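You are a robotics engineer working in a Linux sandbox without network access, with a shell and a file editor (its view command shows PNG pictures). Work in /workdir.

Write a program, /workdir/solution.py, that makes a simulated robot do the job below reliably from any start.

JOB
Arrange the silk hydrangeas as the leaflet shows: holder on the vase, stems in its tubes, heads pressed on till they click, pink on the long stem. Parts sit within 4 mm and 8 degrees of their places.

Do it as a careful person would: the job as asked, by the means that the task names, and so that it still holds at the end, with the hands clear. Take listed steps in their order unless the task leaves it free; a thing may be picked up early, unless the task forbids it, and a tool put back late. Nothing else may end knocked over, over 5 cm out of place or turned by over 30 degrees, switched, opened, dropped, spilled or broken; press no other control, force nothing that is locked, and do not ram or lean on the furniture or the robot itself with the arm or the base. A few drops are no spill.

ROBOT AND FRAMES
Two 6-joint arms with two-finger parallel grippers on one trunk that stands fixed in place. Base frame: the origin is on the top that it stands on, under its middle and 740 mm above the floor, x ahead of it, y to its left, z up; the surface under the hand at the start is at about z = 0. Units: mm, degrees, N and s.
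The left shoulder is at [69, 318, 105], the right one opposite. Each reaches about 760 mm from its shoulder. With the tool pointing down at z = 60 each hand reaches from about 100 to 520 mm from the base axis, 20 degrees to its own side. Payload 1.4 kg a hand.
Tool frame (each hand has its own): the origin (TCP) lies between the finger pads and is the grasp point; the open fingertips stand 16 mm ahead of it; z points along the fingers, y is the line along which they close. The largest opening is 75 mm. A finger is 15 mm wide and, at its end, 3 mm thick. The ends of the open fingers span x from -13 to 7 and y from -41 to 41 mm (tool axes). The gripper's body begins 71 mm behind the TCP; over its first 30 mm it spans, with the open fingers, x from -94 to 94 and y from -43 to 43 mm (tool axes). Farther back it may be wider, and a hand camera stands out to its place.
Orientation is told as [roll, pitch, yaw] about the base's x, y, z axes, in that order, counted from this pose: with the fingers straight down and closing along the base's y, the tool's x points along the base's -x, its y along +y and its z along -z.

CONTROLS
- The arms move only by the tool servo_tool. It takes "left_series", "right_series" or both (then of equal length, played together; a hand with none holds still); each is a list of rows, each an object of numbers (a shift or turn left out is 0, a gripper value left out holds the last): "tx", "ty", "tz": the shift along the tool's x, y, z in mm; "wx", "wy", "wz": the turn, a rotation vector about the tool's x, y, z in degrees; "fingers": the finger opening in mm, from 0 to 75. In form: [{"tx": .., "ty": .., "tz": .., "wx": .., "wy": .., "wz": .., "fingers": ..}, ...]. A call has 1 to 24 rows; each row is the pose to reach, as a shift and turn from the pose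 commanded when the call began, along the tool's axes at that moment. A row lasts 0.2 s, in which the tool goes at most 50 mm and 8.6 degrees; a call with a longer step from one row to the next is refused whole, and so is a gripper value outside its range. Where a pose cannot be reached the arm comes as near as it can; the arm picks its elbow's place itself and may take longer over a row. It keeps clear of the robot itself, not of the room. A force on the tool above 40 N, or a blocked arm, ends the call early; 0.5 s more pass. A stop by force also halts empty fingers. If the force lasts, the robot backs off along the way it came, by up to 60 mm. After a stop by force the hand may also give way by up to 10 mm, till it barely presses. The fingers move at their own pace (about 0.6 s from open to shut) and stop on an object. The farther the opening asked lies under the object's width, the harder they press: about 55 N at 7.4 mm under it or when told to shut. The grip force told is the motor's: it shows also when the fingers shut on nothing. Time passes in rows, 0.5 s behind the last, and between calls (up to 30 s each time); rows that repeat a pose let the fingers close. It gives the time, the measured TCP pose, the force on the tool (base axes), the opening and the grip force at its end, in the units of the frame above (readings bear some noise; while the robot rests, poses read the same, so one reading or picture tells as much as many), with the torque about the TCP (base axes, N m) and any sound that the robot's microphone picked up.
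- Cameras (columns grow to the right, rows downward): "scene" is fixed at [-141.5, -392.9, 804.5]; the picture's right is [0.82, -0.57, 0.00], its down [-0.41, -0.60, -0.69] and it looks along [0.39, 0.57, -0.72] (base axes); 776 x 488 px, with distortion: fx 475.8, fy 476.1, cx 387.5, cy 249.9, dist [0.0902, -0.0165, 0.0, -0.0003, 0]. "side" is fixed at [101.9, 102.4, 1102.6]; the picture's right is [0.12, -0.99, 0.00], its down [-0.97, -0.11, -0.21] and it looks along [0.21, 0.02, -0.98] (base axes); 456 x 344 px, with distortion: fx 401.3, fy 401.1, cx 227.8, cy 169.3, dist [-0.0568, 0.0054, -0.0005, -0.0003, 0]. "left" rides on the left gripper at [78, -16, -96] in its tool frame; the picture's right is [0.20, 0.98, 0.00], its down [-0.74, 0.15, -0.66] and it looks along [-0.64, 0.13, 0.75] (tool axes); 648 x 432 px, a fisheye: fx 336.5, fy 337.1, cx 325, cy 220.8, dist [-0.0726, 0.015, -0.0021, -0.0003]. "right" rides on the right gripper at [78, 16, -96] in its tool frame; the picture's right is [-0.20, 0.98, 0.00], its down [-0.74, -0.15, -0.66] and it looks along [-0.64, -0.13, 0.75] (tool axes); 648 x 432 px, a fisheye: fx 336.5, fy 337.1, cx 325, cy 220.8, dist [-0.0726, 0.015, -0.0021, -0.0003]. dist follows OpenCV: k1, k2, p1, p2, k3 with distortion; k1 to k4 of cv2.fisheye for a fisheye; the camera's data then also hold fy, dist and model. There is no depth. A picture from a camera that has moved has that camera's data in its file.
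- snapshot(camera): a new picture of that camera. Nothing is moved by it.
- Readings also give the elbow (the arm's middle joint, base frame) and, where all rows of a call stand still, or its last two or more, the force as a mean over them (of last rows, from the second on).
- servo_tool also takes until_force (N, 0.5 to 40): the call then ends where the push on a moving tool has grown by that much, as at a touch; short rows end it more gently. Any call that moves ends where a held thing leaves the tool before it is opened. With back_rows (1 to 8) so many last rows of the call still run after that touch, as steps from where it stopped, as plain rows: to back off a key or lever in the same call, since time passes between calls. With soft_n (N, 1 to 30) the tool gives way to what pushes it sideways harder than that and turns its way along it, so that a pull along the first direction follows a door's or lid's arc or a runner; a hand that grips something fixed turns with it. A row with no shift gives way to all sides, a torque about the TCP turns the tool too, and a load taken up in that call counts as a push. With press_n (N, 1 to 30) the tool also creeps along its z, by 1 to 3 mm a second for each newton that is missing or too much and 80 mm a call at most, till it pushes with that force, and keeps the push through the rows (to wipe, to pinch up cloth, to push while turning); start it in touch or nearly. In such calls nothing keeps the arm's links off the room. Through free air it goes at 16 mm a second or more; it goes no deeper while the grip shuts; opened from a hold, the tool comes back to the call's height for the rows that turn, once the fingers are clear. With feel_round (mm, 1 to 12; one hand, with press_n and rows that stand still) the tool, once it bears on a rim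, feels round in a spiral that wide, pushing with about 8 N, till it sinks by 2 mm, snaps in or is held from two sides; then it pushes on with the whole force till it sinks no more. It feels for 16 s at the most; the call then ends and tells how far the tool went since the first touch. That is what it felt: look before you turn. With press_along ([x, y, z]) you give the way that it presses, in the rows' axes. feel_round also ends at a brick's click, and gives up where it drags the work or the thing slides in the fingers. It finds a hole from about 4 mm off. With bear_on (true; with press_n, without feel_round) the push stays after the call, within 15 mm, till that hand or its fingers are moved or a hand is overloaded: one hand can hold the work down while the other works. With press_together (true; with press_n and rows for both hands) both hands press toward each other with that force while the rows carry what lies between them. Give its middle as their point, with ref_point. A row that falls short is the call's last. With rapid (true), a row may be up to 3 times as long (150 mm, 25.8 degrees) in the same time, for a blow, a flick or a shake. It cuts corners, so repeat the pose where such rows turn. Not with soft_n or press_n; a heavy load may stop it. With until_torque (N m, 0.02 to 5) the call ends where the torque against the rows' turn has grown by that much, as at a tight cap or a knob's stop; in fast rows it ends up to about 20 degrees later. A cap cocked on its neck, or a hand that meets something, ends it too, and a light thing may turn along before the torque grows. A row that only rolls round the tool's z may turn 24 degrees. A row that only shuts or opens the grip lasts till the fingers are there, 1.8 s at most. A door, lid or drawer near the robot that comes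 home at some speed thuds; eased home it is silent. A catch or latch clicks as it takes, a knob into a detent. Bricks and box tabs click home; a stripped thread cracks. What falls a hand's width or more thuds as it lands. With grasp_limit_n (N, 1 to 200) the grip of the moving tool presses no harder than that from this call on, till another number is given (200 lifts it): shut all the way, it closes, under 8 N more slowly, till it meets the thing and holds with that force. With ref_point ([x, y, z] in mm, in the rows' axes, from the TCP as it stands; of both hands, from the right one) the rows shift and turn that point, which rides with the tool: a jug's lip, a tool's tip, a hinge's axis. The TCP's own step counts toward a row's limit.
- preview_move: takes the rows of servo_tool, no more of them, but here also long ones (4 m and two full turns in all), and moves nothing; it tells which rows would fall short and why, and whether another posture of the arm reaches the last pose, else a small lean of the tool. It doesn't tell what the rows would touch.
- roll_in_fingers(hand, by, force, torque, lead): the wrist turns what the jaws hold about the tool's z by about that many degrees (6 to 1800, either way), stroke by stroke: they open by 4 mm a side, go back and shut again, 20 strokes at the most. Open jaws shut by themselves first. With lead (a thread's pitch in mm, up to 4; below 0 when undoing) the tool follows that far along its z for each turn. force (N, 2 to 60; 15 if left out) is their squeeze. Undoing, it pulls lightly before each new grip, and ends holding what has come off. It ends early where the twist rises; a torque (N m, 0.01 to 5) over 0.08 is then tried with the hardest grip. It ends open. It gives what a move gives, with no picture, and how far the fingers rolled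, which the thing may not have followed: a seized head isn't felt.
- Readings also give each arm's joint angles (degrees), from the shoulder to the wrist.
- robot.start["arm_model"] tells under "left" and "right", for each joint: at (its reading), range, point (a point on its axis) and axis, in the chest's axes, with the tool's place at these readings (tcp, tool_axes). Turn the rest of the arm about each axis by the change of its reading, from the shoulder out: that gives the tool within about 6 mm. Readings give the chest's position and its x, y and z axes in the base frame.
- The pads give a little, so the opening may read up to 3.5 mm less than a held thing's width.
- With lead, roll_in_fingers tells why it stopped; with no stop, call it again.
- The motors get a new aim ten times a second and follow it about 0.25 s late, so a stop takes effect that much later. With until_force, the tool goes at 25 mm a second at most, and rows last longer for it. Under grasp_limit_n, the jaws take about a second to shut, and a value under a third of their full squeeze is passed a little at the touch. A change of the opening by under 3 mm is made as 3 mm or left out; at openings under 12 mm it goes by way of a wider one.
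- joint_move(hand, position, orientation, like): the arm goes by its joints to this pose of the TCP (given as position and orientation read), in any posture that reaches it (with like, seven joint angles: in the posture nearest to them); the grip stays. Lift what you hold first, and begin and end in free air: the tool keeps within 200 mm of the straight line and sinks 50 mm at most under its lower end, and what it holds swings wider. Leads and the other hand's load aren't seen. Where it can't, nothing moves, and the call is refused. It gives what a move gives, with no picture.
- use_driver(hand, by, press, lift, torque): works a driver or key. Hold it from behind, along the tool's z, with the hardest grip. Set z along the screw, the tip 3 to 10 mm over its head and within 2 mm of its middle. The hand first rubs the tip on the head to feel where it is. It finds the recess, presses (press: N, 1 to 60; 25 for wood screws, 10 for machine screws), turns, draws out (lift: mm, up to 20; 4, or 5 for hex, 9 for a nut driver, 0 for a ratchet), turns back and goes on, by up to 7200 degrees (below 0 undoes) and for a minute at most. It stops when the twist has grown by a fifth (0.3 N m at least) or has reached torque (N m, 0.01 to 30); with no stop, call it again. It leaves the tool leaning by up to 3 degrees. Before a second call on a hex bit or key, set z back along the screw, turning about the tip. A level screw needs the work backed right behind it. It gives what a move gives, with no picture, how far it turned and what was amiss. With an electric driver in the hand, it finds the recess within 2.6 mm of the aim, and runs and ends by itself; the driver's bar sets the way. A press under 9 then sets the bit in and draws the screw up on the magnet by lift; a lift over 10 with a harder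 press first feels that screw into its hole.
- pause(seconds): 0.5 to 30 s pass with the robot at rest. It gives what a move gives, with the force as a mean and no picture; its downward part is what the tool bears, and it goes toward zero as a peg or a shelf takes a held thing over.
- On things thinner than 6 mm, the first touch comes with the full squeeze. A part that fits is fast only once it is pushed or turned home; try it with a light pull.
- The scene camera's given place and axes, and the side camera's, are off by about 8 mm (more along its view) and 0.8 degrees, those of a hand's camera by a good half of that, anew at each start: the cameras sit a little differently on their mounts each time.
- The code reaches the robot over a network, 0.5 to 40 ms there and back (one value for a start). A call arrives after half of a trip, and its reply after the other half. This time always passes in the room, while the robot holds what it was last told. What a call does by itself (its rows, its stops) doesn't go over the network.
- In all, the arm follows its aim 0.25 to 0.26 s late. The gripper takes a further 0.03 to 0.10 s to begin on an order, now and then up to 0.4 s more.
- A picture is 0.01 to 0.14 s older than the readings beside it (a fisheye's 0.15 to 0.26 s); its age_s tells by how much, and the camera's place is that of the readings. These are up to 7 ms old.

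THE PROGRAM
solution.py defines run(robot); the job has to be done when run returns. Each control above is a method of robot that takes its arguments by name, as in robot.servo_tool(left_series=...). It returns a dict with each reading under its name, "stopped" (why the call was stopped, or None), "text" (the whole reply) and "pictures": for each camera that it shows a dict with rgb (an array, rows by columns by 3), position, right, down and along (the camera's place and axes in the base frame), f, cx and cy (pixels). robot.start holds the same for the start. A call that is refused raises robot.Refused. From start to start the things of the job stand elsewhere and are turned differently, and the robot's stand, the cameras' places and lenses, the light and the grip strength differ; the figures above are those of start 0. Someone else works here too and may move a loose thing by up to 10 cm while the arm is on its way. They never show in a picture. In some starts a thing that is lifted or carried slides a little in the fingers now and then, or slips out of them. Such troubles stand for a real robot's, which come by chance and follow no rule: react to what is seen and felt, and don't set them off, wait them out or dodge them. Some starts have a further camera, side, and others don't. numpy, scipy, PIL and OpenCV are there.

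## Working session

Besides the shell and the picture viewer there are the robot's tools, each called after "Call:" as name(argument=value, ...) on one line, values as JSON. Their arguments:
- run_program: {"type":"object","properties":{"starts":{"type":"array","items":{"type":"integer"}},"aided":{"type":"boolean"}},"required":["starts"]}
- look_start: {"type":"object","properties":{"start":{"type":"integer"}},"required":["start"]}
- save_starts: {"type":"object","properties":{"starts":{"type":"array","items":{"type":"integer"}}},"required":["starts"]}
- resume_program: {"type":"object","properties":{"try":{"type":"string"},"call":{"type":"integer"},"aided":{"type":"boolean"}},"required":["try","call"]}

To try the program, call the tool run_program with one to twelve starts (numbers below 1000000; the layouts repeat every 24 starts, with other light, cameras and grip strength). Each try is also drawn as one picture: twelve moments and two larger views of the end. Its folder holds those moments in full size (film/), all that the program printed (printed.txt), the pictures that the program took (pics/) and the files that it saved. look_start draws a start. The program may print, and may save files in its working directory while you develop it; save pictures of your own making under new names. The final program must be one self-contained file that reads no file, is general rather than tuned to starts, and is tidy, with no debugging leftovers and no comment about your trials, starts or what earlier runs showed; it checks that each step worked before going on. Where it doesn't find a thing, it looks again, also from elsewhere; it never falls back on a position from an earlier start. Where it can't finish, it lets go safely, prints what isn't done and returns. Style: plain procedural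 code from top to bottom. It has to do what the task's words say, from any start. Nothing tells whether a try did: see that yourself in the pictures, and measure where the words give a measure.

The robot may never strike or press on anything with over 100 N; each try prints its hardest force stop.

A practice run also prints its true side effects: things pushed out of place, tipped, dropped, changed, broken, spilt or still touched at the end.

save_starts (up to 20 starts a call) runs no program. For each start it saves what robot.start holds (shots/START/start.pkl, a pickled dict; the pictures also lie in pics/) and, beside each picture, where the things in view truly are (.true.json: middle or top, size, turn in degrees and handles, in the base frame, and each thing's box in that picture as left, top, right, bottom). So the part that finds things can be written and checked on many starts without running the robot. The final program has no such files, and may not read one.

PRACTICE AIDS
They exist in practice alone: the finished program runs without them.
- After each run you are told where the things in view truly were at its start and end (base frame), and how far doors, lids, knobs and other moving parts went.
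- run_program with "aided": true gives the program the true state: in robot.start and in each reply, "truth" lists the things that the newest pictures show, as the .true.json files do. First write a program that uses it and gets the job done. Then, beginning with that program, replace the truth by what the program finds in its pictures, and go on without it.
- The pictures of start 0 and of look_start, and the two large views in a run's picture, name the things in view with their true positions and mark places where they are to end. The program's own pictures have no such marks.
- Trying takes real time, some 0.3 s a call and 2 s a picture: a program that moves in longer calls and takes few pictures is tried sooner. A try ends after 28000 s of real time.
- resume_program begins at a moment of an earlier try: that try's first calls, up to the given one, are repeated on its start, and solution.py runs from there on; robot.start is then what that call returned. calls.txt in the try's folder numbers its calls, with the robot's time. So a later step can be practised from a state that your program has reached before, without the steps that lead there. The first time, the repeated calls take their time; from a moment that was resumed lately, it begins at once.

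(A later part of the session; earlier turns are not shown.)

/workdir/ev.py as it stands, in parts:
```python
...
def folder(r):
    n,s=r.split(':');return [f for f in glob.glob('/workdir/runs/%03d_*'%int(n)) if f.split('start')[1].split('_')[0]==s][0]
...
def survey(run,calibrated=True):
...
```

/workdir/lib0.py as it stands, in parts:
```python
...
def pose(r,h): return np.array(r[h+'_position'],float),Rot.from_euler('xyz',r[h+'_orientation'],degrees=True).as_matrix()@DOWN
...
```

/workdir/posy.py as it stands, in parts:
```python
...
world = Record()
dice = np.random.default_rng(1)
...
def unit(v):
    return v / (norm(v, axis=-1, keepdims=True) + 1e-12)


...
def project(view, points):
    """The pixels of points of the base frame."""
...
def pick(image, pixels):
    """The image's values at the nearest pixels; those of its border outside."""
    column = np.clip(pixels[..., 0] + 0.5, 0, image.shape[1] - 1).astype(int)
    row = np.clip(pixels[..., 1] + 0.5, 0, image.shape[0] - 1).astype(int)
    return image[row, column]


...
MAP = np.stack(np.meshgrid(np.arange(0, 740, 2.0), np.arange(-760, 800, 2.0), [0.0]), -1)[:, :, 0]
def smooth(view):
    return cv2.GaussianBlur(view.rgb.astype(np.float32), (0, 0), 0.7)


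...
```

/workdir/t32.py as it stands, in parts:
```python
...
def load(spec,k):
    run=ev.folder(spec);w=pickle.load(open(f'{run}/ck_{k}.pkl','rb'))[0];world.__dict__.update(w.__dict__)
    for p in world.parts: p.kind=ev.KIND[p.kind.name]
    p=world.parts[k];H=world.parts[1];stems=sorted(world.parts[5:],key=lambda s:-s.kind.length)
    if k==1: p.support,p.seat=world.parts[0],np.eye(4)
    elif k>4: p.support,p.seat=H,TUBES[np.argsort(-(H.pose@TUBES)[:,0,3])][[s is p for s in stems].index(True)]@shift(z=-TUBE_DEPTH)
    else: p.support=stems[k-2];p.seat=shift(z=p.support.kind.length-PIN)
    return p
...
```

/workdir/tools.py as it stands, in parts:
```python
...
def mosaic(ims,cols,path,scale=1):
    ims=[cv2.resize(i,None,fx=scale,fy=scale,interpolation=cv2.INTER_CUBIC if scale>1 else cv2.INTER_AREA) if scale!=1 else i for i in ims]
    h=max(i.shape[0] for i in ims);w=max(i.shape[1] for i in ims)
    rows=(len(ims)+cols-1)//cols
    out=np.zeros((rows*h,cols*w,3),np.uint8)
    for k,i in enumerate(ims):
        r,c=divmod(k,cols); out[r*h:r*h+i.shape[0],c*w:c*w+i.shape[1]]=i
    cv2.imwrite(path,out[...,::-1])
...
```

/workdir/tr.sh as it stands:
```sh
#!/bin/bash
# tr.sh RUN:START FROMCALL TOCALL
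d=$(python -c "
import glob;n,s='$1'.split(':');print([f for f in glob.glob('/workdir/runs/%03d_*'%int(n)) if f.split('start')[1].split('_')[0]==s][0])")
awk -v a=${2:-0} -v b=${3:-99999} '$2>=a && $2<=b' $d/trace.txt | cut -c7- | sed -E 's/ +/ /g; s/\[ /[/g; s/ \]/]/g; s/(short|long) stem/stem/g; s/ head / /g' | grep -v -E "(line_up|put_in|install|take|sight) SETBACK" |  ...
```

```bash
cd /workdir; ./tr.sh 26:43 500 700 220 | head -50; echo; ./tr.sh 26:43 1005 1345 220
```

```text
 502 hold left width 22.1
 503 confirm <stem 7> [v490l v495l v503l] 1 -> True (fit 0.77 cov 0.97) (fit 0.81 cov 0.99) => [198.1 138.3 4.8] az 28 tilt 47.5 moved [0. -0.1 -0.1 0. 0. 0.1] 
 509 creep left -> [-0.2 0.4 -1.2 -0. -0.3 -0.7] F [0.2 -2.2 0.8] 
 510 hold left width 6.7
 510 lift <stem 7>
 519 creep left 6 2 -> [-0.9 -1. 0.4 -0.3 0.2 -1.6] F [-2.1 3.7 -2.7] 
 520 confirm <stem 7> [v520l] 1.50 -> True (fit 0.81 cov 0.93) => [197.1 135.5 58.] az 29 tilt 48.2 moved [-1.8 -0.5 -1.2 -0.6 0.6 0.8] 
 520 choose <stem 7> None 2.00 -> plan(left cost 2.0 grip [54.1 -0. 32. 6.3 -115.4 -3.8]) (2s)
 520 put_in <stem 7> plan(left cost 2.0 grip [54.1 -0. 32. 6.3 -115.4 -3.8])
 524 line_up <stem 7> .
 524 sight <stem 7> False
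 533 confirm <stem 7> [v527r v532r v533l] 4 -> True (fit 0.75 cov 0.95) => [321.3 -120.5 150.1] az -122 tilt 16.3 moved [1.1 -0.1 -0.1 0.1 -1.2 0.9] 
 533 confirm <holder 1> [v527r v532r v533l] 4 -> True (fit 0.83 cov 0.96) => [337.6 -94.7 80.7] az -0 tilt 0.9 moved [-0.2 0.3 0.3 -0. -0.5 0.4] 
 533 measure [<stem 7> <holder 1>] [v527r v532r v533l] 1.50 [321.3 -120.4 150.] az -122 tilt 16.3 moved [-0. -0.1 -0. 0. -0. 0.] fit 0.75 ; [338.1 -95.1 80.8] az 7 tilt 0.9 moved [0.1 0.6 0.1 0.1 -0.1 -0.1] fit 0.80 
 533 choose <stem 7> None [0.] 0.50 -> plan(left cost 3.2 grip [53.7 -0.4 33. 5.4 -116.6 -3.2]) 
 541 creep left 10 0.80 -> [-0.2 -0.2 0.1 -1.3 1.1 0.5] F [2.8 -4.3 2.8] 
 541 sight <stem 7> True
 542 find_way right [78.2 -26. 151.3 -0.6 62.3 -33.4] NO WAY (4s)
 548 confirm <stem 7> [v542r v547r v548l] 1.50 -> True (fit 0.74 cov 0.98) => [326.7 -115.1 129.] az -117 tilt 17.7 moved [0.3 0.4 -0.3 0.3 0.2 -1.1] 
 548 confirm <holder 1> [v542r v547r v548l] 1.50 -> True (fit 0.72 cov 0.92) => [338.1 -94.3 79.9] az 1 tilt 1.1 moved [-0.7 -0.4 -0.9 -0.2 0. -0.1] 
 548 measure [<stem 7> <holder 1>] [v542r v547r v548l] 1.50 [326.5 -115.3 129.2] az -118 tilt 17.6 moved [0.2 -0.1 0.3 0.1 -0. -0.] fit 0.71 ; [337.8 -95.4 81.] az -11 tilt 0.8 moved [1.1 0.3 1.1 0.1 0.3 -0.4] fit 0.73 
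 548 choose <stem 7> None [0.] 0.50 -> plan(left cost 2.7 grip [53.5 -0.1 33.4 6.8 -116.5 -3.5]) 
 553 creep left 10 0.80 -> [-0.7 3.1 4.3 0.9 0.5 -0.7] F [-7.6 6. -4.5] 
 553 sight <stem 7> True
 558 confirm <stem 7> [v554r v557r v558l] 1.50 -> True (fit 0.61 cov 0.99) => [329.1 -116.6 133.] az -122 tilt 17.1 moved [-1.1 0.2 0.5 -0.1 -0.1 0.9] 
 558 confirm <holder 1> [v554r v557r v558l] 1.50 -> True (fit 0.76 cov 0.91) => [338.1 -94.8 80.5] az -19 tilt 0.6 moved [-0.7 -0.1 -0.5 0.2 0.2 -0.1] 
 558 measure [<stem 7> <holder 1>] [v554r v557r v558l] 1.50 [329.1 -116.6 132.7] az -122 tilt 17.1 moved [0.1 -0. -0.3 -0.1 0. 0.] fit 0.65 ; [338. -94.7 80.5] az -23 tilt 0.7 moved [-0. -0.1 0.1 -0. 0. 0.1] fit 0.73 
 558 choose <stem 7> None [0.] 0.50 -> plan(left cost 3.7 grip [53.8 0.2 32.5 5.8 -116.6 -3.1]) 
 563 creep left 10 0.80 -> [-0.1 -0.5 -0.4 -0.6 0.4 -0.5] F [2.7 -2.9 3.1] 
 563 sight <stem 7> True
 564 find_way right [-12.7 -31.3 155.9 15.8 -50.6 30.1] NO WAY (2s)
 570 confirm <stem 7> [v564r v569r v570l] 1.50 -> True (fit 0.62 cov 0.97) => [325.5 -113.7 126.5] az -118 tilt 17.5 moved [-0.2 0. 0. -0.1 0. -1.2] 
 570 confirm <holder 1> [v564r v569r v570l] 1.50 -> True (fit 0.74 cov 0.90) => [338.1 -95.1 80.8] az -25 tilt 0.5 moved [0.3 0.2 0.3 0.1 0. 0.2] 
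 570 measure [<stem 7> <holder 1>] [v564r v569r v570l] 1.50 [325. -113.9 126.9] az -117 tilt 17.4 moved [0.3 -0.3 0.5 -0.2 -0.1 0.] fit 0.61 ; [338. -95.1 80.7] az -25 tilt 0.6 moved [0. -0.1 -0.2 -0.1 -0. 0.1] fit 0.71 
 570 choose <stem 7> None [0.] 0.50 -> plan(left cost 2.0 grip [53.3 -0.1 32.3 6.8 -116.6 -4.2]) 
 575 creep left 10 0.80 -> [-0.3 1.7 1.1 -0.7 0.1 -1.5] F [1.6 -1.6 2.8] 
 575 sight <stem 7> True
 584 confirm <stem 7> [v576r v583r v584l] 1.50 -> True (fit 0.66 cov 0.97) => [327.6 -113.2 128.1] az -117 tilt 18.8 moved [-2.2 -0.4 -0.1 0. 1.6 1.8] 
 584 confirm <holder 1> [v576r v583r v584l] 1.50 -> True (fit 0.74 cov 0.92) => [338. -94.8 80.7] az -30 tilt 0.7 moved [-0.3 -0.1 0.1 -0.1 0.1 -0.9] 
 584 measure [<stem 7> <holder 1>] [v576r v583r v584l] 1.50 [327.2 -113.6 128.6] az -117 tilt 18.9 moved [0.4 -0.2 0.7 -0. 0.1 0.] fit 0.61 ; [338. -94.9 80.7] az -28 tilt 0.6 moved [0. 0. -0. 0.1 -0. -0.1] fit 0.75 
 584 choose <stem 7> None [0.] 0.50 -> plan(left cost 3.7 grip [53.6 -0.4 30.4 5. -115.1 -2.9]) 
 589 creep left 10 0.80 -> [-0.2 -1.8 1.3 -0.6 1.4 0.1] F [-2.3 1.5 -0.8] 
 589 sight <stem 7> True
 590 find_way right [70.8 -50.3 146.6 23.3 40.2 4.5] NO WAY (3s)
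 594 confirm <stem 7> [v590r v593r v594l] 1.50 -> True (fit 0.66 cov 0.98) => [325. -111.6 128.7] az -120 tilt 19.5 moved [-2.8 -0.2 -0.8 0.1 1.2 0.2] 
 594 confirm <holder 1> [v590r v593r v594l] 1.50 -> True (fit 0.73 cov 0.96) => [337.2 -94.8 81.] az -35 tilt 0.9 moved [0.4 -0.7 0.3 -0.3 0.1 -0.] 
 594 measure [<stem 7> <holder 1>] [v590r v593r v594l] 1.50 [324.1 -112.8 129.1] az -119 tilt 18.9 moved [1.3 -0.1 0.8 -0. -0.5 -0.] fit 0.63 ; [337.2 -94.8 81.] az -36 tilt 0.9 moved [-0. -0. -0. 0. 0. -0.] fit 0.74 
 594 choose <stem 7> None [0.] 0.50 -> plan(left cost 5.0 grip [54.2 -0.5 29.2 4.9 -114.4 -2.7]) 
 599 creep left 10 0.80 -> [-1. 1.3 3.3 0.5 1.5 -0.4] F [-6.3 6. -5.3] 
 609 creep left 6 2 -> [-1.7 11.8 14.6 3.4 -3. 2.3] F [-2.7 1.8 -2.1] 

1007 search <white 3> [v998r v1001r v1004r v1007r] [225.4 -673.5 9.3] -> 0.07 [103.3 -697.8 52.6] az -80 tilt 46.2 
1015 search <white 3> [..] [225.4 -673.5 9.3] -> 0.36 [120.2 -710.5 89.6] az -7 tilt 52.5 
1023 confirm <white 3> [v1018r v1023r] -> True (fit 0.41 cov 0.74) => [110.6 -730.7 54.4] az 25 tilt 39.6 moved [13.9 -28.6 -27.1 -24.6 -8.4 -2.2] 
1023 plan_for <white 3>
1023 choose <white 3> -> plan(right cost 1.9 grip [35.3 5.9 24.2 -40.2 -119.8 31.7]) 
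1023 plan_for -> plan(right cost 1.9 grip [35.3 5.9 24.2 -40.2 -119.8 31.7]) 
1023 take <white 3> plan(right cost 1.9 grip [35.3 5.9 24.2 -40.2 -119.8 31.7])
1030 hold right width 75.0
1033 locate_vase
1043 confirm <holder 1> [v1038l v1043l] 8 -> True (fit 0.41 cov 0.07) (fit 0.69 cov 0.95) => [336.7 -95.8 80.4] az -10 tilt 0.5 moved [-0.4 0.8 -0.8 0.2 0.3 0.6] 
1043 locate <white 3>
1044 hold right width 0.0
1052 confirm <white 3> [v1047r v1052r] -> False (fit 0.53 cov 0.52) => [110.6 -730.7 54.4] az 25 tilt 39.6 moved [-0. -0. 0. -0. 0. -0.] 
1052 lose <white 3> 
1058 search <white 3> [v1047r v1052r v1055r v1058r] [136.1 -719. 88.3] -> 0.23 [207. -692.4 17.6] az 157 tilt 58.0 
1064 search <white 3> [..] [136.1 -719. 88.3] -> -9 none 
1070 search <white 3> [..] [136.1 -719. 88.3] -> -9 none 
1078 search <white 3> [..] None -> 0.35 [283.3 -852.6 32.3] az 113 tilt 11.5 (3s)
1086 confirm <white 3> [v1081r v1086r] -> False (fit 0.40 cov 0.30) => [283.3 -852.6 32.3] az 113 tilt 11.5 moved [0. -0. 0. 0. 0. 0.] 
1092 search <white 3> [..] None -> 0.21 [109. -675.7 -17.8] az -88 tilt 123.9 (2s)
1100 search <white 3> [..] None -> 0.29 [433.8 -628.8 13.8] az 0 tilt 0.0 (2s)
1108 confirm <white 3> [v1103r v1108r] -> False (fit 0.22 cov 0.24) => [433.8 -628.8 13.8] az 0 tilt 0.0 moved [0. 0. 0. 0. 0. 0.] 
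1118 search <white 3> [..] None -> 0.30 [442.6 -635.1 5.9] az 0 tilt 0.0 
1126 confirm <white 3> [v1123r v1126r] -> False (fit 0.26 cov 0.22) => [442.6 -635.1 5.9] az 0 tilt 0.0 moved [0. 0. 0. 0. 0. 0.] 
1136 search <white 3> [..] None -> 0.30 [465.1 -645.3 -13.5] az -159 tilt 20.9 (3s)
1146 confirm <white 3> [v1141r v1146r] -> False (fit 0.21 cov 0.50) => [465.1 -645.3 -13.5] az -159 tilt 20.9 moved [-0. -0. 0. 0. 0. 0.] 
1154 search <white 3> [..] None -> 0.43 [342.2 -705.1 1.9] az 48 tilt 60.5 (3s)
1164 confirm <white 3> [v1159r v1164r] -> False (fit 0.29 cov 0.43) => [342.2 -705.1 1.9] az 48 tilt 60.5 moved [0. -0. -0. 0. -0. -0.] 
1170 search <white 3> [..] None -> 0.36 [252. -708.9 -6.6] az 127 tilt 74.6 (2s)
1176 confirm <white 3> [v1173r v1176r] -> True (fit 0.24 cov 0.85) => [249.6 -761.2 36.8] az 109 tilt 119.0 moved [-58.8 20.4 -27.4 9.5 46.5 7.3] 
1176 plan_for <white 3>
1176 choose <white 3> -> plan(right cost 4.6 grip [28.5 -31.9 -6.6 -9.5 -87.1 -66.9]) (3s)
1176 plan_for -> plan(right cost 4.6 grip [28.5 -31.9 -6.6 -9.5 -87.1 -66.9]) (3s)
1176 take <white 3> plan(right cost 4.6 grip [28.5 -31.9 -6.6 -9.5 -87.1 -66.9])
1185 hold right width 75.0
1186 confirm <white 3> [v1173r v1176r v1186r] 1 -> True (fit 0.24 cov 0.43) (fit 0.38 cov 0.70) => [257.9 -759.1 33.1] az 122 tilt 114.6 moved [4.8 -8. 1.1 -10.4 -5.3 -0.4] 
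1197 creep right -> [-1.4 4.8 -1. -1. -0.8 5.7] F [-0.6 1.1 -0.1] 
1197 draw_back right 75
1198 hold right width 75.0
1202 creep right 15 3 -> [-0.7 1.8 3.3 0.3 -0.5 -0.9] F [-1.4 -0.7 -3.4] 
1204 locate_vase
1210 hold right width 0.0
1215 confirm <holder 1> [v1209l v1215r] 8 -> True (fit 0.64 cov 0.95) => [335.9 -95.4 80.] az -10 tilt 1.1 moved [0.1 -0.9 -0.4 -0.6 -0.2 -0.3] 
1215 locate <white 3>
1225 confirm <white 3> [v1220r v1225r] -> True (fit 0.40 cov 0.71) => [273.4 -754.3 21.] az 147 tilt 120.3 moved [13.4 -15. 1.4 -22.4 6.9 -0.2] 
1225 plan_for <white 3>
1225 choose <white 3> -> plan(right cost 3.3 grip [34.7 25.7 -0.9 13.5 -90.7 42.9]) 
1225 plan_for -> plan(right cost 3.3 grip [34.7 25.7 -0.9 13.5 -90.7 42.9]) 
1225 take <white 3> plan(right cost 3.3 grip [34.7 25.7 -0.9 13.5 -90.7 42.9])
1234 hold right width 74.8
1235 confirm <white 3> [v1220r v1225r v1235r] 1 -> False (fit 0.40 cov 0.40) (fit 0.40 cov 0.57) => [273.4 -754.3 21.] az 147 tilt 120.3 moved [0. -0. -0. -0. 0. 0.] 
1237 locate_vase
1247 confirm <holder 1> [v1242l v1247l] 8 -> True (fit 0.76 cov 0.94) => [336.6 -96.2 80.4] az -15 tilt 0.6 moved [0.3 1. 0.3 0.5 0.2 -0.5] 
1247 locate <white 3>
1248 hold right width 0.0
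1256 confirm <white 3> [v1251r v1256r] -> True (fit 0.29 cov 0.85) => [247.7 -764. 17.8] az 140 tilt 92.0 moved [-1.9 22.6 15.7 2.6 -29.1 2.8] 
1256 plan_for <white 3>
1256 choose <white 3> -> plan(right cost 3.5 grip [36.2 20. 12.3 9. -108.1 32.4]) 
1256 plan_for -> plan(right cost 3.5 grip [36.2 20. 12.3 9. -108.1 32.4]) 
1256 take <white 3> plan(right cost 3.5 grip [36.2 20. 12.3 9. -108.1 32.4])
1265 hold right width 75.0
1268 locate_vase
1274 hold right width 0.0
1283 confirm <holder 1> [v1273l v1283r] 8 -> True (fit 0.29 cov 0.30) (fit 0.71 cov 0.94) => [336.8 -95.8 80.6] az 11 tilt 0.8 moved [-0.4 -0.1 0.3 0. -0.4 0.7] 
1283 locate <white 3>
1297 confirm <white 3> [v1292r v1297r] -> True (fit 0.38 cov 0.64) => [246.7 -766.6 27.3] az 136 tilt 108.8 moved [-8.8 4.2 -1.3 6.1 16.1 -1.1] 
1297 plan_for <white 3>
1297 choose <white 3> -> plan(right cost 4.2 grip [-38.5 -17.5 14.9 -129.8 -7. -84.8]) 
1297 plan_for -> plan(right cost 4.2 grip [-38.5 -17.5 14.9 -129.8 -7. -84.8]) 
1297 take <white 3> plan(right cost 4.2 grip [-38.5 -17.5 14.9 -129.8 -7. -84.8])
1304 hold right width 75.0
1307 locate_vase
1317 confirm <holder 1> [v1312l v1317l] 8 -> True (fit 0.38 cov 0.23) (fit 0.73 cov 0.93) => [336.2 -95.9 79.9] az -33 tilt 0.7 moved [0.4 -0.4 -0.7 -0.1 0.6 -0.4] 
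1317 locate <white 3>
1318 hold right width 0.0
1324 confirm <white 3> [v1321r v1324r] -> False (fit 0.22 cov 0.50) => [246.7 -766.6 27.3] az 136 tilt 108.8 moved [-0. 0. -0. -0. 0. -0.] 
1324 lose <white 3> 
1330 search <white 3> [v1321r v1324r v1327r v1330r] [216.8 -737.7 13.1] -> -0.32 [236. -706.8 -24.7] az 49 tilt 60.8 
1338 search <white 3> [..] [216.8 -737.7 13.1] -> -0.41 [219.2 -667.8 -18.5] az -0 tilt 42.7 
1344 search <white 3> [..] [216.8 -737.7 13.1] -> -0.33 [228.3 -679.6 -21.2] az 33 tilt 31.4 
```

```bash
cd /workdir; ./tr.sh 26:43 0 170 200 | head -30; ./tr.sh 26:43 980 1007 200;  ./tr.sh 26:43 1345 1460 200 | head -30; python ev.py 120 b4 26:43@1023,1176,1256,1297
```

```text
 6 reset_command left 
 12 reset_command right 
 130 take_stock [..]
 130 search <vase 0> [..] -> 0.81 [343.1 -44.5 76.2] az 0 tilt 0.0 
 130 search <holder 1> [..] -> 0.50 [308. -252. 13.7] az 71 tilt 1.9 
 130 search <pink 2> [..] -> 0.69 [312.6 -416.3 17.5] az 0 tilt 0.0 (2s)
 130 search <white 3> [..] -> 0.50 [217.5 -680.1 -33.4] az 40 tilt 13.5 (2s)
 130 search <white 4> [..] -> 0.42 [413.2 -275.8 18.9] az 0 tilt 0.0 (2s)
 130 search <stem 5> [..] -> 0.82 [293.8 204.8 12.5] az 45 tilt 88.5 
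 130 search <stem 6> [..] -> 0.85 [415.3 368.4 10.7] az 117 tilt 49.5 
 130 search <stem 7> [..] -> 0.79 [198.6 136. 6.] az 29 tilt 47.6 
 130 locate <stem 5>
 138 confirm <stem 5> [v133l v138r] -> True (fit 0.86 cov 0.98) => [293.5 204.6 13.7] az 45 tilt 89.5 moved [1. 0.5 -0.4 0.6 -0.7 0.2] 
 141 locate <stem 6>
 149 confirm <stem 6> [v144l v149l] -> True (fit 0.63 cov 0.98) => [415.2 367.3 10.4] az 117 tilt 49.3 moved [-0.3 0.6 -0.9 -0. -0.2 -3.] 
 152 locate <stem 7>
 162 confirm <stem 7> [v157l v162r] -> True (fit 0.80 cov 0.98) => [198.1 136.5 5.9] az 28 tilt 47.2 moved [0.1 0.7 -0.2 0.4 -0.5 1.5] 
 165 locate_vase
 165 locate <vase 0>
 983 hold left width 0.0
 986 confirm <pink flower 6> [v982r v986l] 4 -> True (fit 0.83 cov 0.99) => [348.1 -96. 95.6] az -2 tilt 21.2 moved [3.1 -6.6 0.6 -1.8 -2. 1.8] 
 986 confirm <holder 1> [v982r v986l] 4 -> True (fit 0.71 cov 0.50) => [335.8 -95.7 81.3] az -27 tilt 0.6 moved [-0.2 0.9 0.1 1.1 -0.2 -0.4] 
 986 measure [<pink flower 6> <holder 1>] [v982r v986l] 1.50 [348.4 -95.9 95.4] az -2 tilt 21.2 moved [0.4 0.2 -0.1 0. -0. 0.] fit 0.83 ; [335.8 -95.7 81.2] az 4 tilt 0.7 moved [0. -0. -0.1 -0. -0.4 -
 991 misfit <pink flower 6> -> [0.9 0.3 3.5 0.1] 
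 991 checkpoint 3
 991 install <white 3> <stem 5> .
 993 misfit <white 3> -> [551.4 371.1 21.5 0.] 
 993 locate <white 3>
1001 confirm <white 3> [v998r v1001r] -> False (fit 0.00 cov 0.47) => [217.5 -680.1 -33.4] az 40 tilt 13.5 moved [0. -0. 0. -0. -0. -0.] 
1001 lose <white 3> 
1007 search <white 3> [v998r v1001r v1004r v1007r] [225.4 -673.5 9.3] -> 0.07 [103.3 -697.8 52.6] az -80 tilt 46.2 
1352 search <white 3> [..] None -> 0.25 [197.9 -795.3 -44.3] az -43 tilt 21.6 
1360 confirm <white 3> [v1355r v1360r] -> False (fit 0.36 cov 0.58) => [197.9 -795.3 -44.3] az -43 tilt 21.6 moved [0. 0. -0. 0. 0. -0.] 
1368 search <white 3> [..] None -> 0.12 [451.8 -125.2 81.8] az 174 tilt 80.4 
1376 search <white 3> [..] None -> 0.14 [174.1 -691.1 73.2] az 67 tilt 169.7 
1384 search <white 3> [..] None -> 0.21 [397.6 -358. 92.7] az -60 tilt 105.7 
1390 search <white 3> [..] None -> 0.11 [256.5 -687.6 17.2] az 0 tilt 0.0 
1398 search <white 3> [..] None -> 0.45 [430.6 -400.1 18.4] az 0 tilt 0.0 (2s)
1406 confirm <white 3> [v1403r v1406r] -> True (fit 0.67 cov 0.79) => [428.7 -398.6 18.8] az -21 tilt 0.0 moved [-1.9 1.5 0.4 0. 0. -0.] 
1406 plan_for <white 3>
1406 choose <white 3> -> plan(right cost 2.1 grip [32. 2.1 29. 58. -119.8 -22.7]) 
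1406 plan_for -> plan(right cost 2.1 grip [32. 2.1 29. 58. -119.8 -22.7]) 
1406 take <white 3> plan(right cost 2.1 grip [32. 2.1 29. 58. -119.8 -22.7])
1415 hold right width 75.0
1416 confirm <white 3> [v1403r v1406r v1416r] 1 -> True (fit 0.67 cov 0.67) (fit 0.65 cov 0.76) => [429.2 -398.8 18.6] az 5 tilt 0.0 moved [0.5 -0.2 -0.2 -0. -0. -0.] 
1425 creep right -> [-0.9 0.1 -0.7 -0.3 0.4 -0.8] F [2.7 -2.9 -0.7] 
1426 hold right width 54.9
1426 lift <white 3>
1434 creep right 6 2 -> [1.1 -0.5 0.5 -0.6 -1.9 -1.5] F [-3. 3.4 -1.] 
1435 confirm <white 3> [v1435r] 1.50 -> True (fit 0.76 cov 0.50) => [429.9 -401.7 52.6] az 114 tilt 2.1 moved [-0.3 -2.4 1.1 -1.3 1. 0.] 
1435 choose <white 3> None 2.00 -> plan(right cost 0.9 grip [33.6 3.1 27.6 58.2 -118.2 -22.7]) 
1435 put_in <white 3> plan(right cost 0.9 grip [33.6 3.1 27.6 58.2 -118.2 -22.7])
1439 line_up <white 3> .
1439 sight <white 3> False
1448 confirm <white 3> [v1444l v1447l v1448r] 4 -> True (fit 0.66 cov 0.80) => [307.7 -50.2 214.1] az 111 tilt 21.9 moved [-1.3 -4.6 0.9 -4.4 -0.5 -0.] 
1448 confirm <stem 5> [v1444l v1447l v1448r] 4 -> True (fit 0.76 cov 0.98) => [329.5 -85.3 95.9] az 117 tilt 20.1 moved [0.2 1.9 0.1 0.1 0.2 -2.3] 
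1448 measure [<white 3> <stem 5>] [v1444l v1447l v1448r] 1.50 [307.8 -50.3 214.] az 112 tilt 22.5 moved [0.1 -0. -0.1 -0.2 -0.7 -0.1] fit 0.66 ; [329.2 -85.2 95.3] az 117 tilt 20.0 moved [0.4 0.2 -0.5
1448 choose <white 3> None [0.] 0.50 -> plan(right cost 0.9 grip [35.8 1.1 23.9 55.4 -117.4 -28.]) 
1455 creep right 10 0.80 -> [-1.5 -0.3 -4.2 -1.8 -0.1 -1.5] F [1.6 1.9 1.3] 
1455 sight <white 3> True
1460 confirm <white 3> [v1456l v1459l v1460r] 1.50 -> True (fit 0.66 cov 0.88) => [313.5 -54.9 187.2] az 114 tilt 20.8 moved [0.8 0.6 -0. 0.6 0.2 -0.] 
```

View /workdir/tmp/a.png

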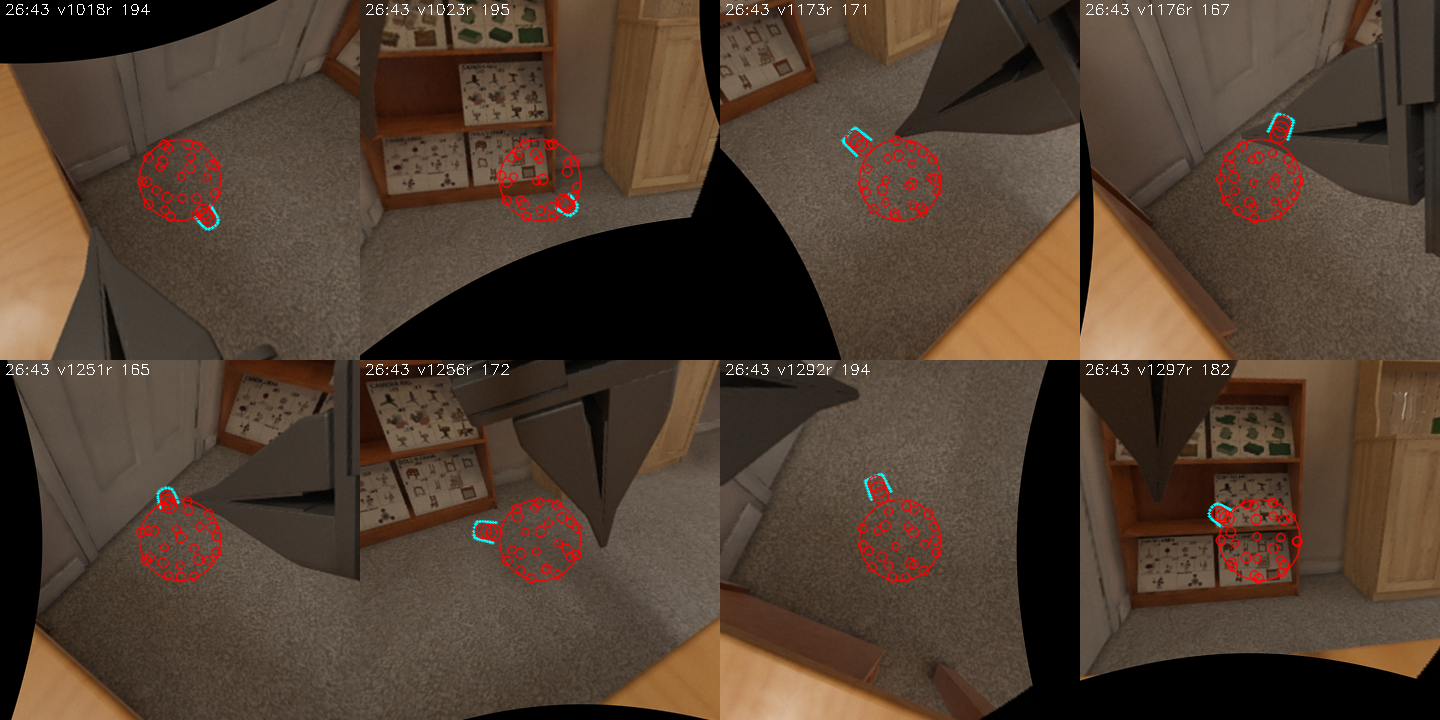

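```bash
cd /workdir; cat t39.py; cat > t42.py <<'E'
import glob,pickle,numpy as np,cv2,tools,posy as P
ims=[]
for run in sorted(glob.glob('runs/02[3-6]_*')):
    ck=sorted(glob.glob(run+'/ck_*.pkl'))
    if not ck: continue
    w=pickle.load(open(ck[0],'rb'))[0]
    t=w.table;im=np.dstack([np.uint8(np.clip(t,0,150)+100*(t>0))]*3).copy()
    for p in w.parts:
        if p.pose is not None: cv2.circle(im,(int(p.pose[0,3]/2),int((p.pose[1,3]+760)/2)),6,(255,0,0),-1)
    im=cv2.resize(im,None,fx=.45,fy=.45);cv2.putText(im,run[5:],(4,14),0,.45,(255,255,0),1);ims.append(im)
print(len(ims));tools.mosaic(ims,10,'tmp/a.png')
E
python t42.py
```

```text
"offline: search in the survey of a run"
import ev,posy as P,numpy as np,sys,time
from posy import *
np.set_printoptions(precision=1,suppress=True,linewidth=200)
for spec in sys.argv[1:]:
    run=ev.folder(spec);V,spots=ev.survey(run);find_leaflet(spots,V);map_table(V);t=time.time();out=[]
    for kind in (VASE, HOLDER, PINK_HEAD, WHITE_HEAD, WHITE_HEAD, SHORT_STEM, SHORT_STEM, SHORT_STEM):
        part = Record(kind=kind, pose=None, place=None, arm=None, clicked=False, done=False);world.parts.append(part)
        s=search(part,V);out.append('%.2f %s'%(s,None if part.pose is None else core_of(part).round()))
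        if s<.28: part.pose=None
        elif kind is VASE: measure([part], showing(part.pose[:3, 3], V), 3);level(part,V)
    print(spec,' | '.join(out),'%.0fs'%(time.time()-t))
15
```

View /workdir/tmp/a.png

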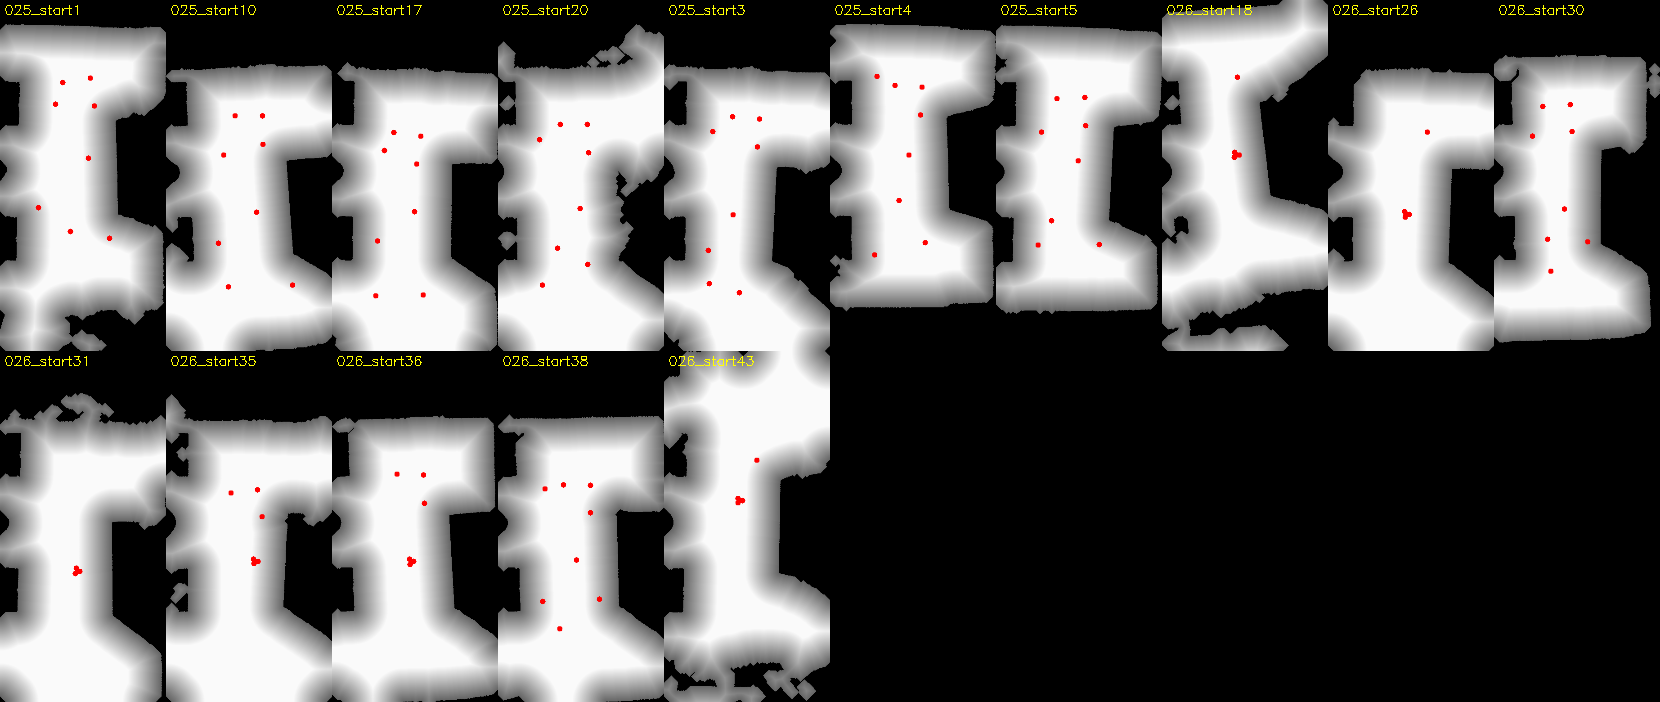

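```bash
cd /workdir; cat > t43.py <<'E'
import glob,pickle,numpy as np,cv2,tools,ev,posy as P,sys
from posy import *
ims=[]
for spec in sys.argv[1:]:
    run=ev.folder(spec);V,spots=ev.survey(run)
    col=0;wt=0;Ws=[];Wt=[]
    for v in V:
        px=project(v,MAP);ways=v.camera[:3,3]-MAP;w=pick(v.clear,px)*unit(ways)[...,2]**2
        rgb=pick(smooth(v),px);col=col+rgb*w[...,None];wt=wt+w
    col=col/(wt[...,None]+1e-6);r,g,b=np.moveaxis(np.log(col+6),-1,0);warm=.54*(r-g)-.84*(b-g)
    print(spec,np.percentile(warm[200:560,75:200],[10,50,90]).round(2),'edge',np.percentile(warm[:30,75:250],[10,50,90]).round(2))
    a=np.uint8(col.clip(0,255));b=cv2.applyColorMap(np.uint8((warm*255).clip(0,255)),cv2.COLORMAP_TURBO)[...,::-1]
    for im in (a,b):
        im=cv2.resize(np.ascontiguousarray(im),None,fx=.45,fy=.45);cv2.putText(im,spec,(4,14),0,.45,(255,255,0),1);ims.append(im)
tools.mosaic(ims,10,'tmp/a.png')
E
time python t43.py 26:43 26:18 25:20 26:31 25:1 26:30 25:4 26:26 25:3 26:35
```

```text
26:43 [0.31 0.48 0.58] edge [0.2  0.21 0.23]
26:18 [0.31 0.42 0.56] edge [0.16 0.2  0.63]
25:20 [0.34 0.53 0.61] edge [0.16 0.17 0.22]
26:31 [0.27 0.39 0.49] edge [0.15 0.16 0.21]
25:1 [0.27 0.44 0.52] edge [0.09 0.1  0.12]
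26:30 [0.22 0.36 0.46] edge [0.1  0.11 0.13]
25:4 [0.22 0.34 0.48] edge [0.02 0.04 0.05]
26:26 [0.27 0.44 0.54] edge [0.11 0.13 0.17]
25:3 [0.3  0.47 0.57] edge [0.12 0.15 0.19]
26:35 [0.28 0.48 0.58] edge [0.13 0.15 0.2 ]
real	3m25.899s
user	4m17.649s
sys	0m9.287s
```

View /workdir/tmp/a.png

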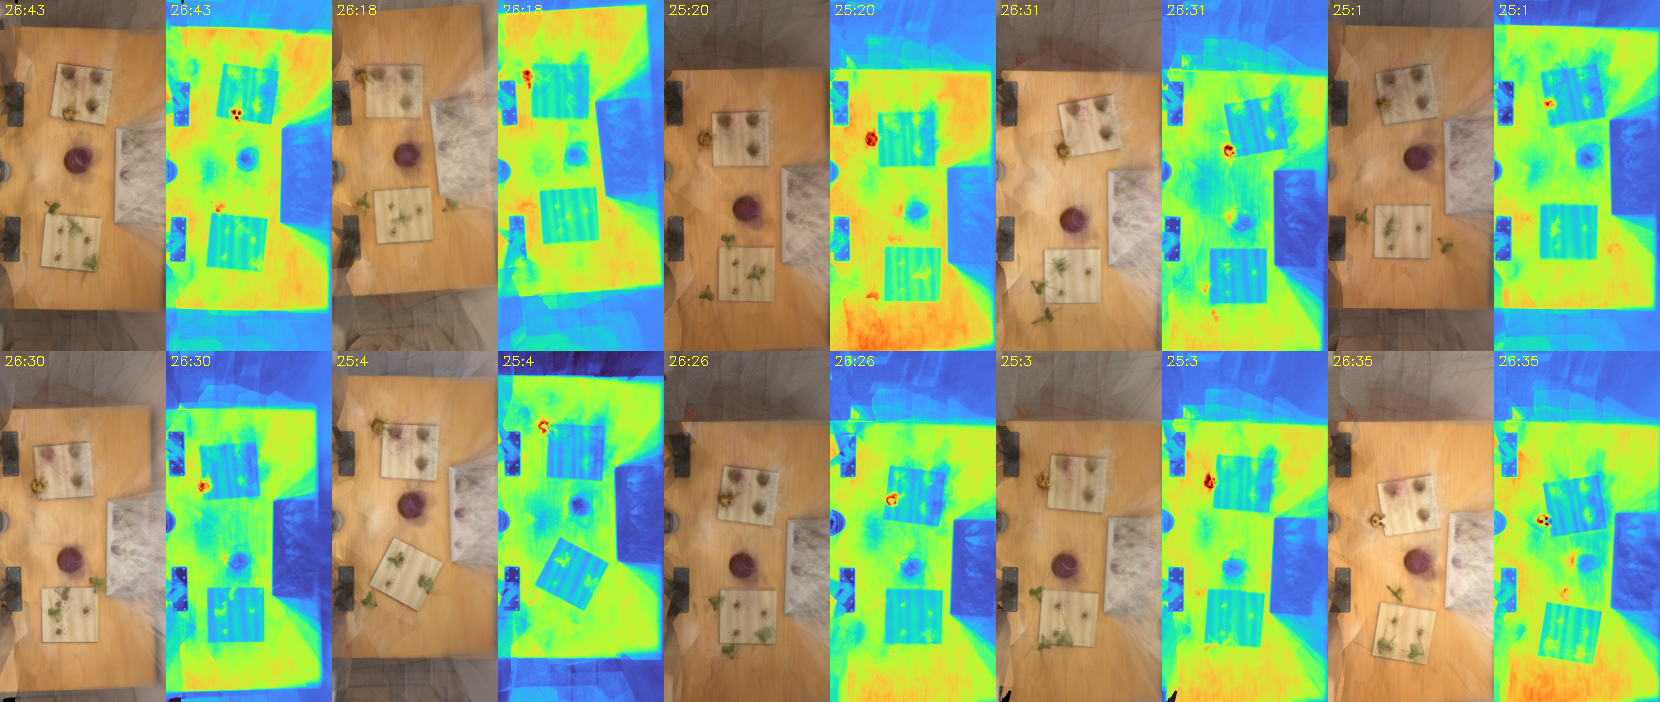

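```bash
cd /workdir; cat src/30_cam.py; cat ed.py; cat > t44.py <<'E'
import glob,pickle,numpy as np,cv2,tools,ev,posy as P,sys
from posy import *
np.set_printoptions(precision=2,suppress=True,linewidth=200)
for spec in sys.argv[1:]:
    run=ev.folder(spec);V,spots=ev.survey(run)
    w=pickle.load(open(sorted(glob.glob(run+'/ck_*.pkl'),key=lambda f:int(f.split('_')[-1][:-4]))[0],'rb'))[0]
    heads=[p.pose@np.array([0,0,44,1]) for p in w.parts[3:5] if p.pose[2,3]>0]
    out=[]
    for arm in world.arms:
        A=[];H=[];G=[]
        for v in V:
            if v.arm is not arm: continue
            r,g,b=np.moveaxis(np.log(smooth(v)+6),-1,0);warm=.54*(r-g)-.84*(b-g);A.append(warm[v.clear][::7])
            for h in heads:
                px=project(v,h[:3]+dice.normal(size=(200,3))*7)
                if pick(v.clear,px).all(): H.append(pick(warm,px));G.append(pick(g,px)-np.median(g[warm>np.percentile(warm,70)]))
        A=np.concatenate(A);out.append('%s all %s'%(arm.name,np.percentile(A,[10,50,70,80,90])))
        if H: out.append('head %s bright %s'%(np.percentile(np.concatenate(H),[10,50,90]),np.percentile(np.concatenate(G),[5,50,90])))
    print(spec,' '.join(out))
E
time python t44.py 26:43 26:18 25:20 26:31 25:1 26:30 25:4 26:26 25:3 26:35
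```

```text
# ---------------------------------------------------------------- pictures

# Cuts through a finger, from the tip back: z, the far edge's x, thickness.
FINGER = np.array([(16, -5, 3), (2, -17, 5.5), (-12, -26, 8), (-32, -39, 17), (-52, -54, 25), (-69, -94, 25)])


def project(view, points):
    """The pixels of points of the base frame."""
    x, y, z = np.moveaxis((points - view.camera[:3, 3]) @ view.camera[:3, :3], -1, 0)
    off = np.hypot(x, y) + 1e-9
    theta = np.minimum(np.arctan2(off, z), 1.5)
    scale = theta * np.polyval(view.lens, theta ** 2) / off
    return np.stack([x * scale, y * scale], -1) * view.focal + view.centre


def rays(view, pixels):
    """Directions in the camera's axes."""
    flat = (pixels - view.centre) / view.focal
    theta = off = norm(flat, axis=-1, keepdims=True)
    for _ in range(8):
        theta = off / np.polyval(view.lens, theta ** 2)
    return np.concatenate([unit(flat) * np.sin(theta), np.cos(theta)], -1)


def pick(image, pixels):
    """The image's values at the nearest pixels; those of its border outside."""
    column = np.clip(pixels[..., 0] + 0.5, 0, image.shape[1] - 1).astype(int)
    row = np.clip(pixels[..., 1] + 0.5, 0, image.shape[0] - 1).astype(int)
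    return image[row, column]


def camera_pose(arm, calibration, q, pull):
    joints = q + misreading(calibration, q, pull)
    mount = arm.mount @ from_step(calibration[..., 3, :])
    return arm.home @ from_step(calibration[..., 4, :]) @ links(joints)[-1] @ mount


def finger_mask(view, tool, width):
    """Where the hand's own fingers are in its picture."""
    mask = np.zeros(view.rgb.shape[:2], np.uint8)
    pieces = [[(x, y, z) for x in (-94, -44, 6.5) for y in np.linspace(-44, 44, 9) for z in (-67, -80)]]
    for side in (-1, 1):
        cuts = [[(x, side * (width / 2 + y), z) for x in (far, 6.5) for y in (0, thick)]
                for z, far, thick in FINGER]
        pieces += [a + b for a, b in zip(cuts, cuts[1:])]
    for corners in pieces:
        pixels = project(view, carry(tool, np.array(corners)))
        cv2.fillConvexPoly(mask, cv2.convexHull(pixels.round().astype(np.int32)), 1)
    return mask


def snapshot(arm):
    picture = world.robot.snapshot(camera=arm.name)["pictures"][arm.name]
    view = Record(arm=arm, rgb=np.ascontiguousarray(picture["rgb"]), lens=np.r_[picture["dist"][3::-1], 1],
                  focal=np.array([picture["f"], picture["fy"]]), centre=np.array([picture["cx"], picture["cy"]]),
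                  states={a.name: Record(q=a.q, pull=a.pull, width=a.width) for a in world.arms})
    develop(view)
    return view


def develop(view):
    """Works out where the camera and both tools stood, and which pixels show the room."""
    own = view.states[view.arm.name]
    view.camera = camera_pose(view.arm, view.arm.calibration, own.q, own.pull)
    for arm in world.arms:
        state = view.states[arm.name]
        state.joints = state.q + misreading(arm.calibration, state.q, state.pull)
        state.tool = tool_at(arm, state.joints)
    rows, columns = np.indices(view.rgb.shape[:2])
    blind = finger_mask(view, own.tool, own.width)
    blind[np.hypot(columns - view.centre[0], rows - view.centre[1]) > 0.98 * view.focal[0]] = 1
    blind[[0, -1]] = blind[:, [0, -1]] = 1
    view.clear = cv2.dilate(blind, np.ones((7, 7))) == 0


import re,glob
def path(f): return glob.glob('/workdir/src/'+f+'*')[0]
def sub(f,a,b,n=1):
    s=open(path(f)).read();assert a in s,(f,a);open(path(f),'w').write(s.replace(a,b) if n==0 else s.replace(a,b,n))
def swap(f,name,new):
    "replace a top-level function"
    s=open(path(f)).read();m=re.search(r'^def %s\(.*?(?=^\S|\Z)'%name,s,re.S|re.M) ;a=m.start()
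    m2=re.compile(r'\n\n\n(?=\S|\Z)').search(s,a);b=m2.end() if m2 else len(s)
    open(path(f),'w').write(s[:a]+(new.strip('\n')+'\n\n\n' if new else '')+s[b:])
26:43 left all [0.12 0.29 0.48 0.56 0.61] head [0.06 0.07 0.1 ] bright [0.08 0.34 0.42] right all [0.15 0.3  0.52 0.6  0.65] head [0.09 0.15 0.25] bright [-0.2   0.18  0.44]
26:18 left all [0.14 0.22 0.38 0.55 0.61] head [0.09 0.14 0.19] bright [-0.15  0.25  0.7 ] right all [0.13 0.23 0.51 0.59 0.64] head [0.09 0.13 0.22] bright [-0.2   0.26  0.64]
25:20 left all [0.18 0.36 0.58 0.65 0.69] head [0.13 0.14 0.18] bright [-0.02  0.32  0.43] right all [0.14 0.24 0.46 0.58 0.64] head [0.09 0.16 0.25] bright [-0.25  0.14  0.51]
26:31 left all [0.08 0.25 0.45 0.52 0.57] head [0.03 0.05 0.1 ] bright [-0.07  0.21  0.34] right all [0.11 0.23 0.33 0.43 0.57] head [0.07 0.14 0.23] bright [-0.2   0.28  0.67]
25:1 left all [0.13 0.3  0.49 0.55 0.6 ] head [0.08 0.1  0.18] bright [-0.26  0.24  0.41] right all [0.06 0.18 0.42 0.5  0.55] head [0.02 0.07 0.17] bright [-0.4   0.11  0.61]
26:30 left all [0.06 0.21 0.42 0.5  0.55] head [0.02 0.03 0.07] bright [0.1  0.32 0.39] right all [0.08 0.18 0.39 0.49 0.55] head [0.04 0.1  0.18] bright [-0.23  0.11  0.35]
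25:4 left all [0.06 0.19 0.4  0.48 0.54] head [0.03 0.05 0.11] bright [-0.18  0.22  0.41] right all [0.04 0.15 0.41 0.49 0.54] head [0.03 0.05 0.1 ] bright [-0.22  0.17  0.52]
26:26 left all [0.1  0.25 0.46 0.55 0.59] head [0.04 0.06 0.09] bright [0.11 0.36 0.46] right all [0.08 0.17 0.35 0.49 0.55] head [0.02 0.08 0.18] bright [-0.24  0.19  0.52]
25:3 left all [0.12 0.27 0.49 0.56 0.61] head [0.07 0.08 0.11] bright [0.11 0.28 0.38] right all [0.11 0.2  0.42 0.54 0.6 ] head [0.08 0.15 0.21] bright [-0.18  0.15  0.36]
26:35 left all [0.14 0.31 0.49 0.59 0.66] head [0.08 0.12 0.16] bright [0.01 0.31 0.45] right all [0.07 0.18 0.35 0.47 0.58] head [0.05 0.13 0.22] bright [-0.18  0.22  0.49]
real	0m15.351s
user	0m14.397s
sys	0m0.957s
```

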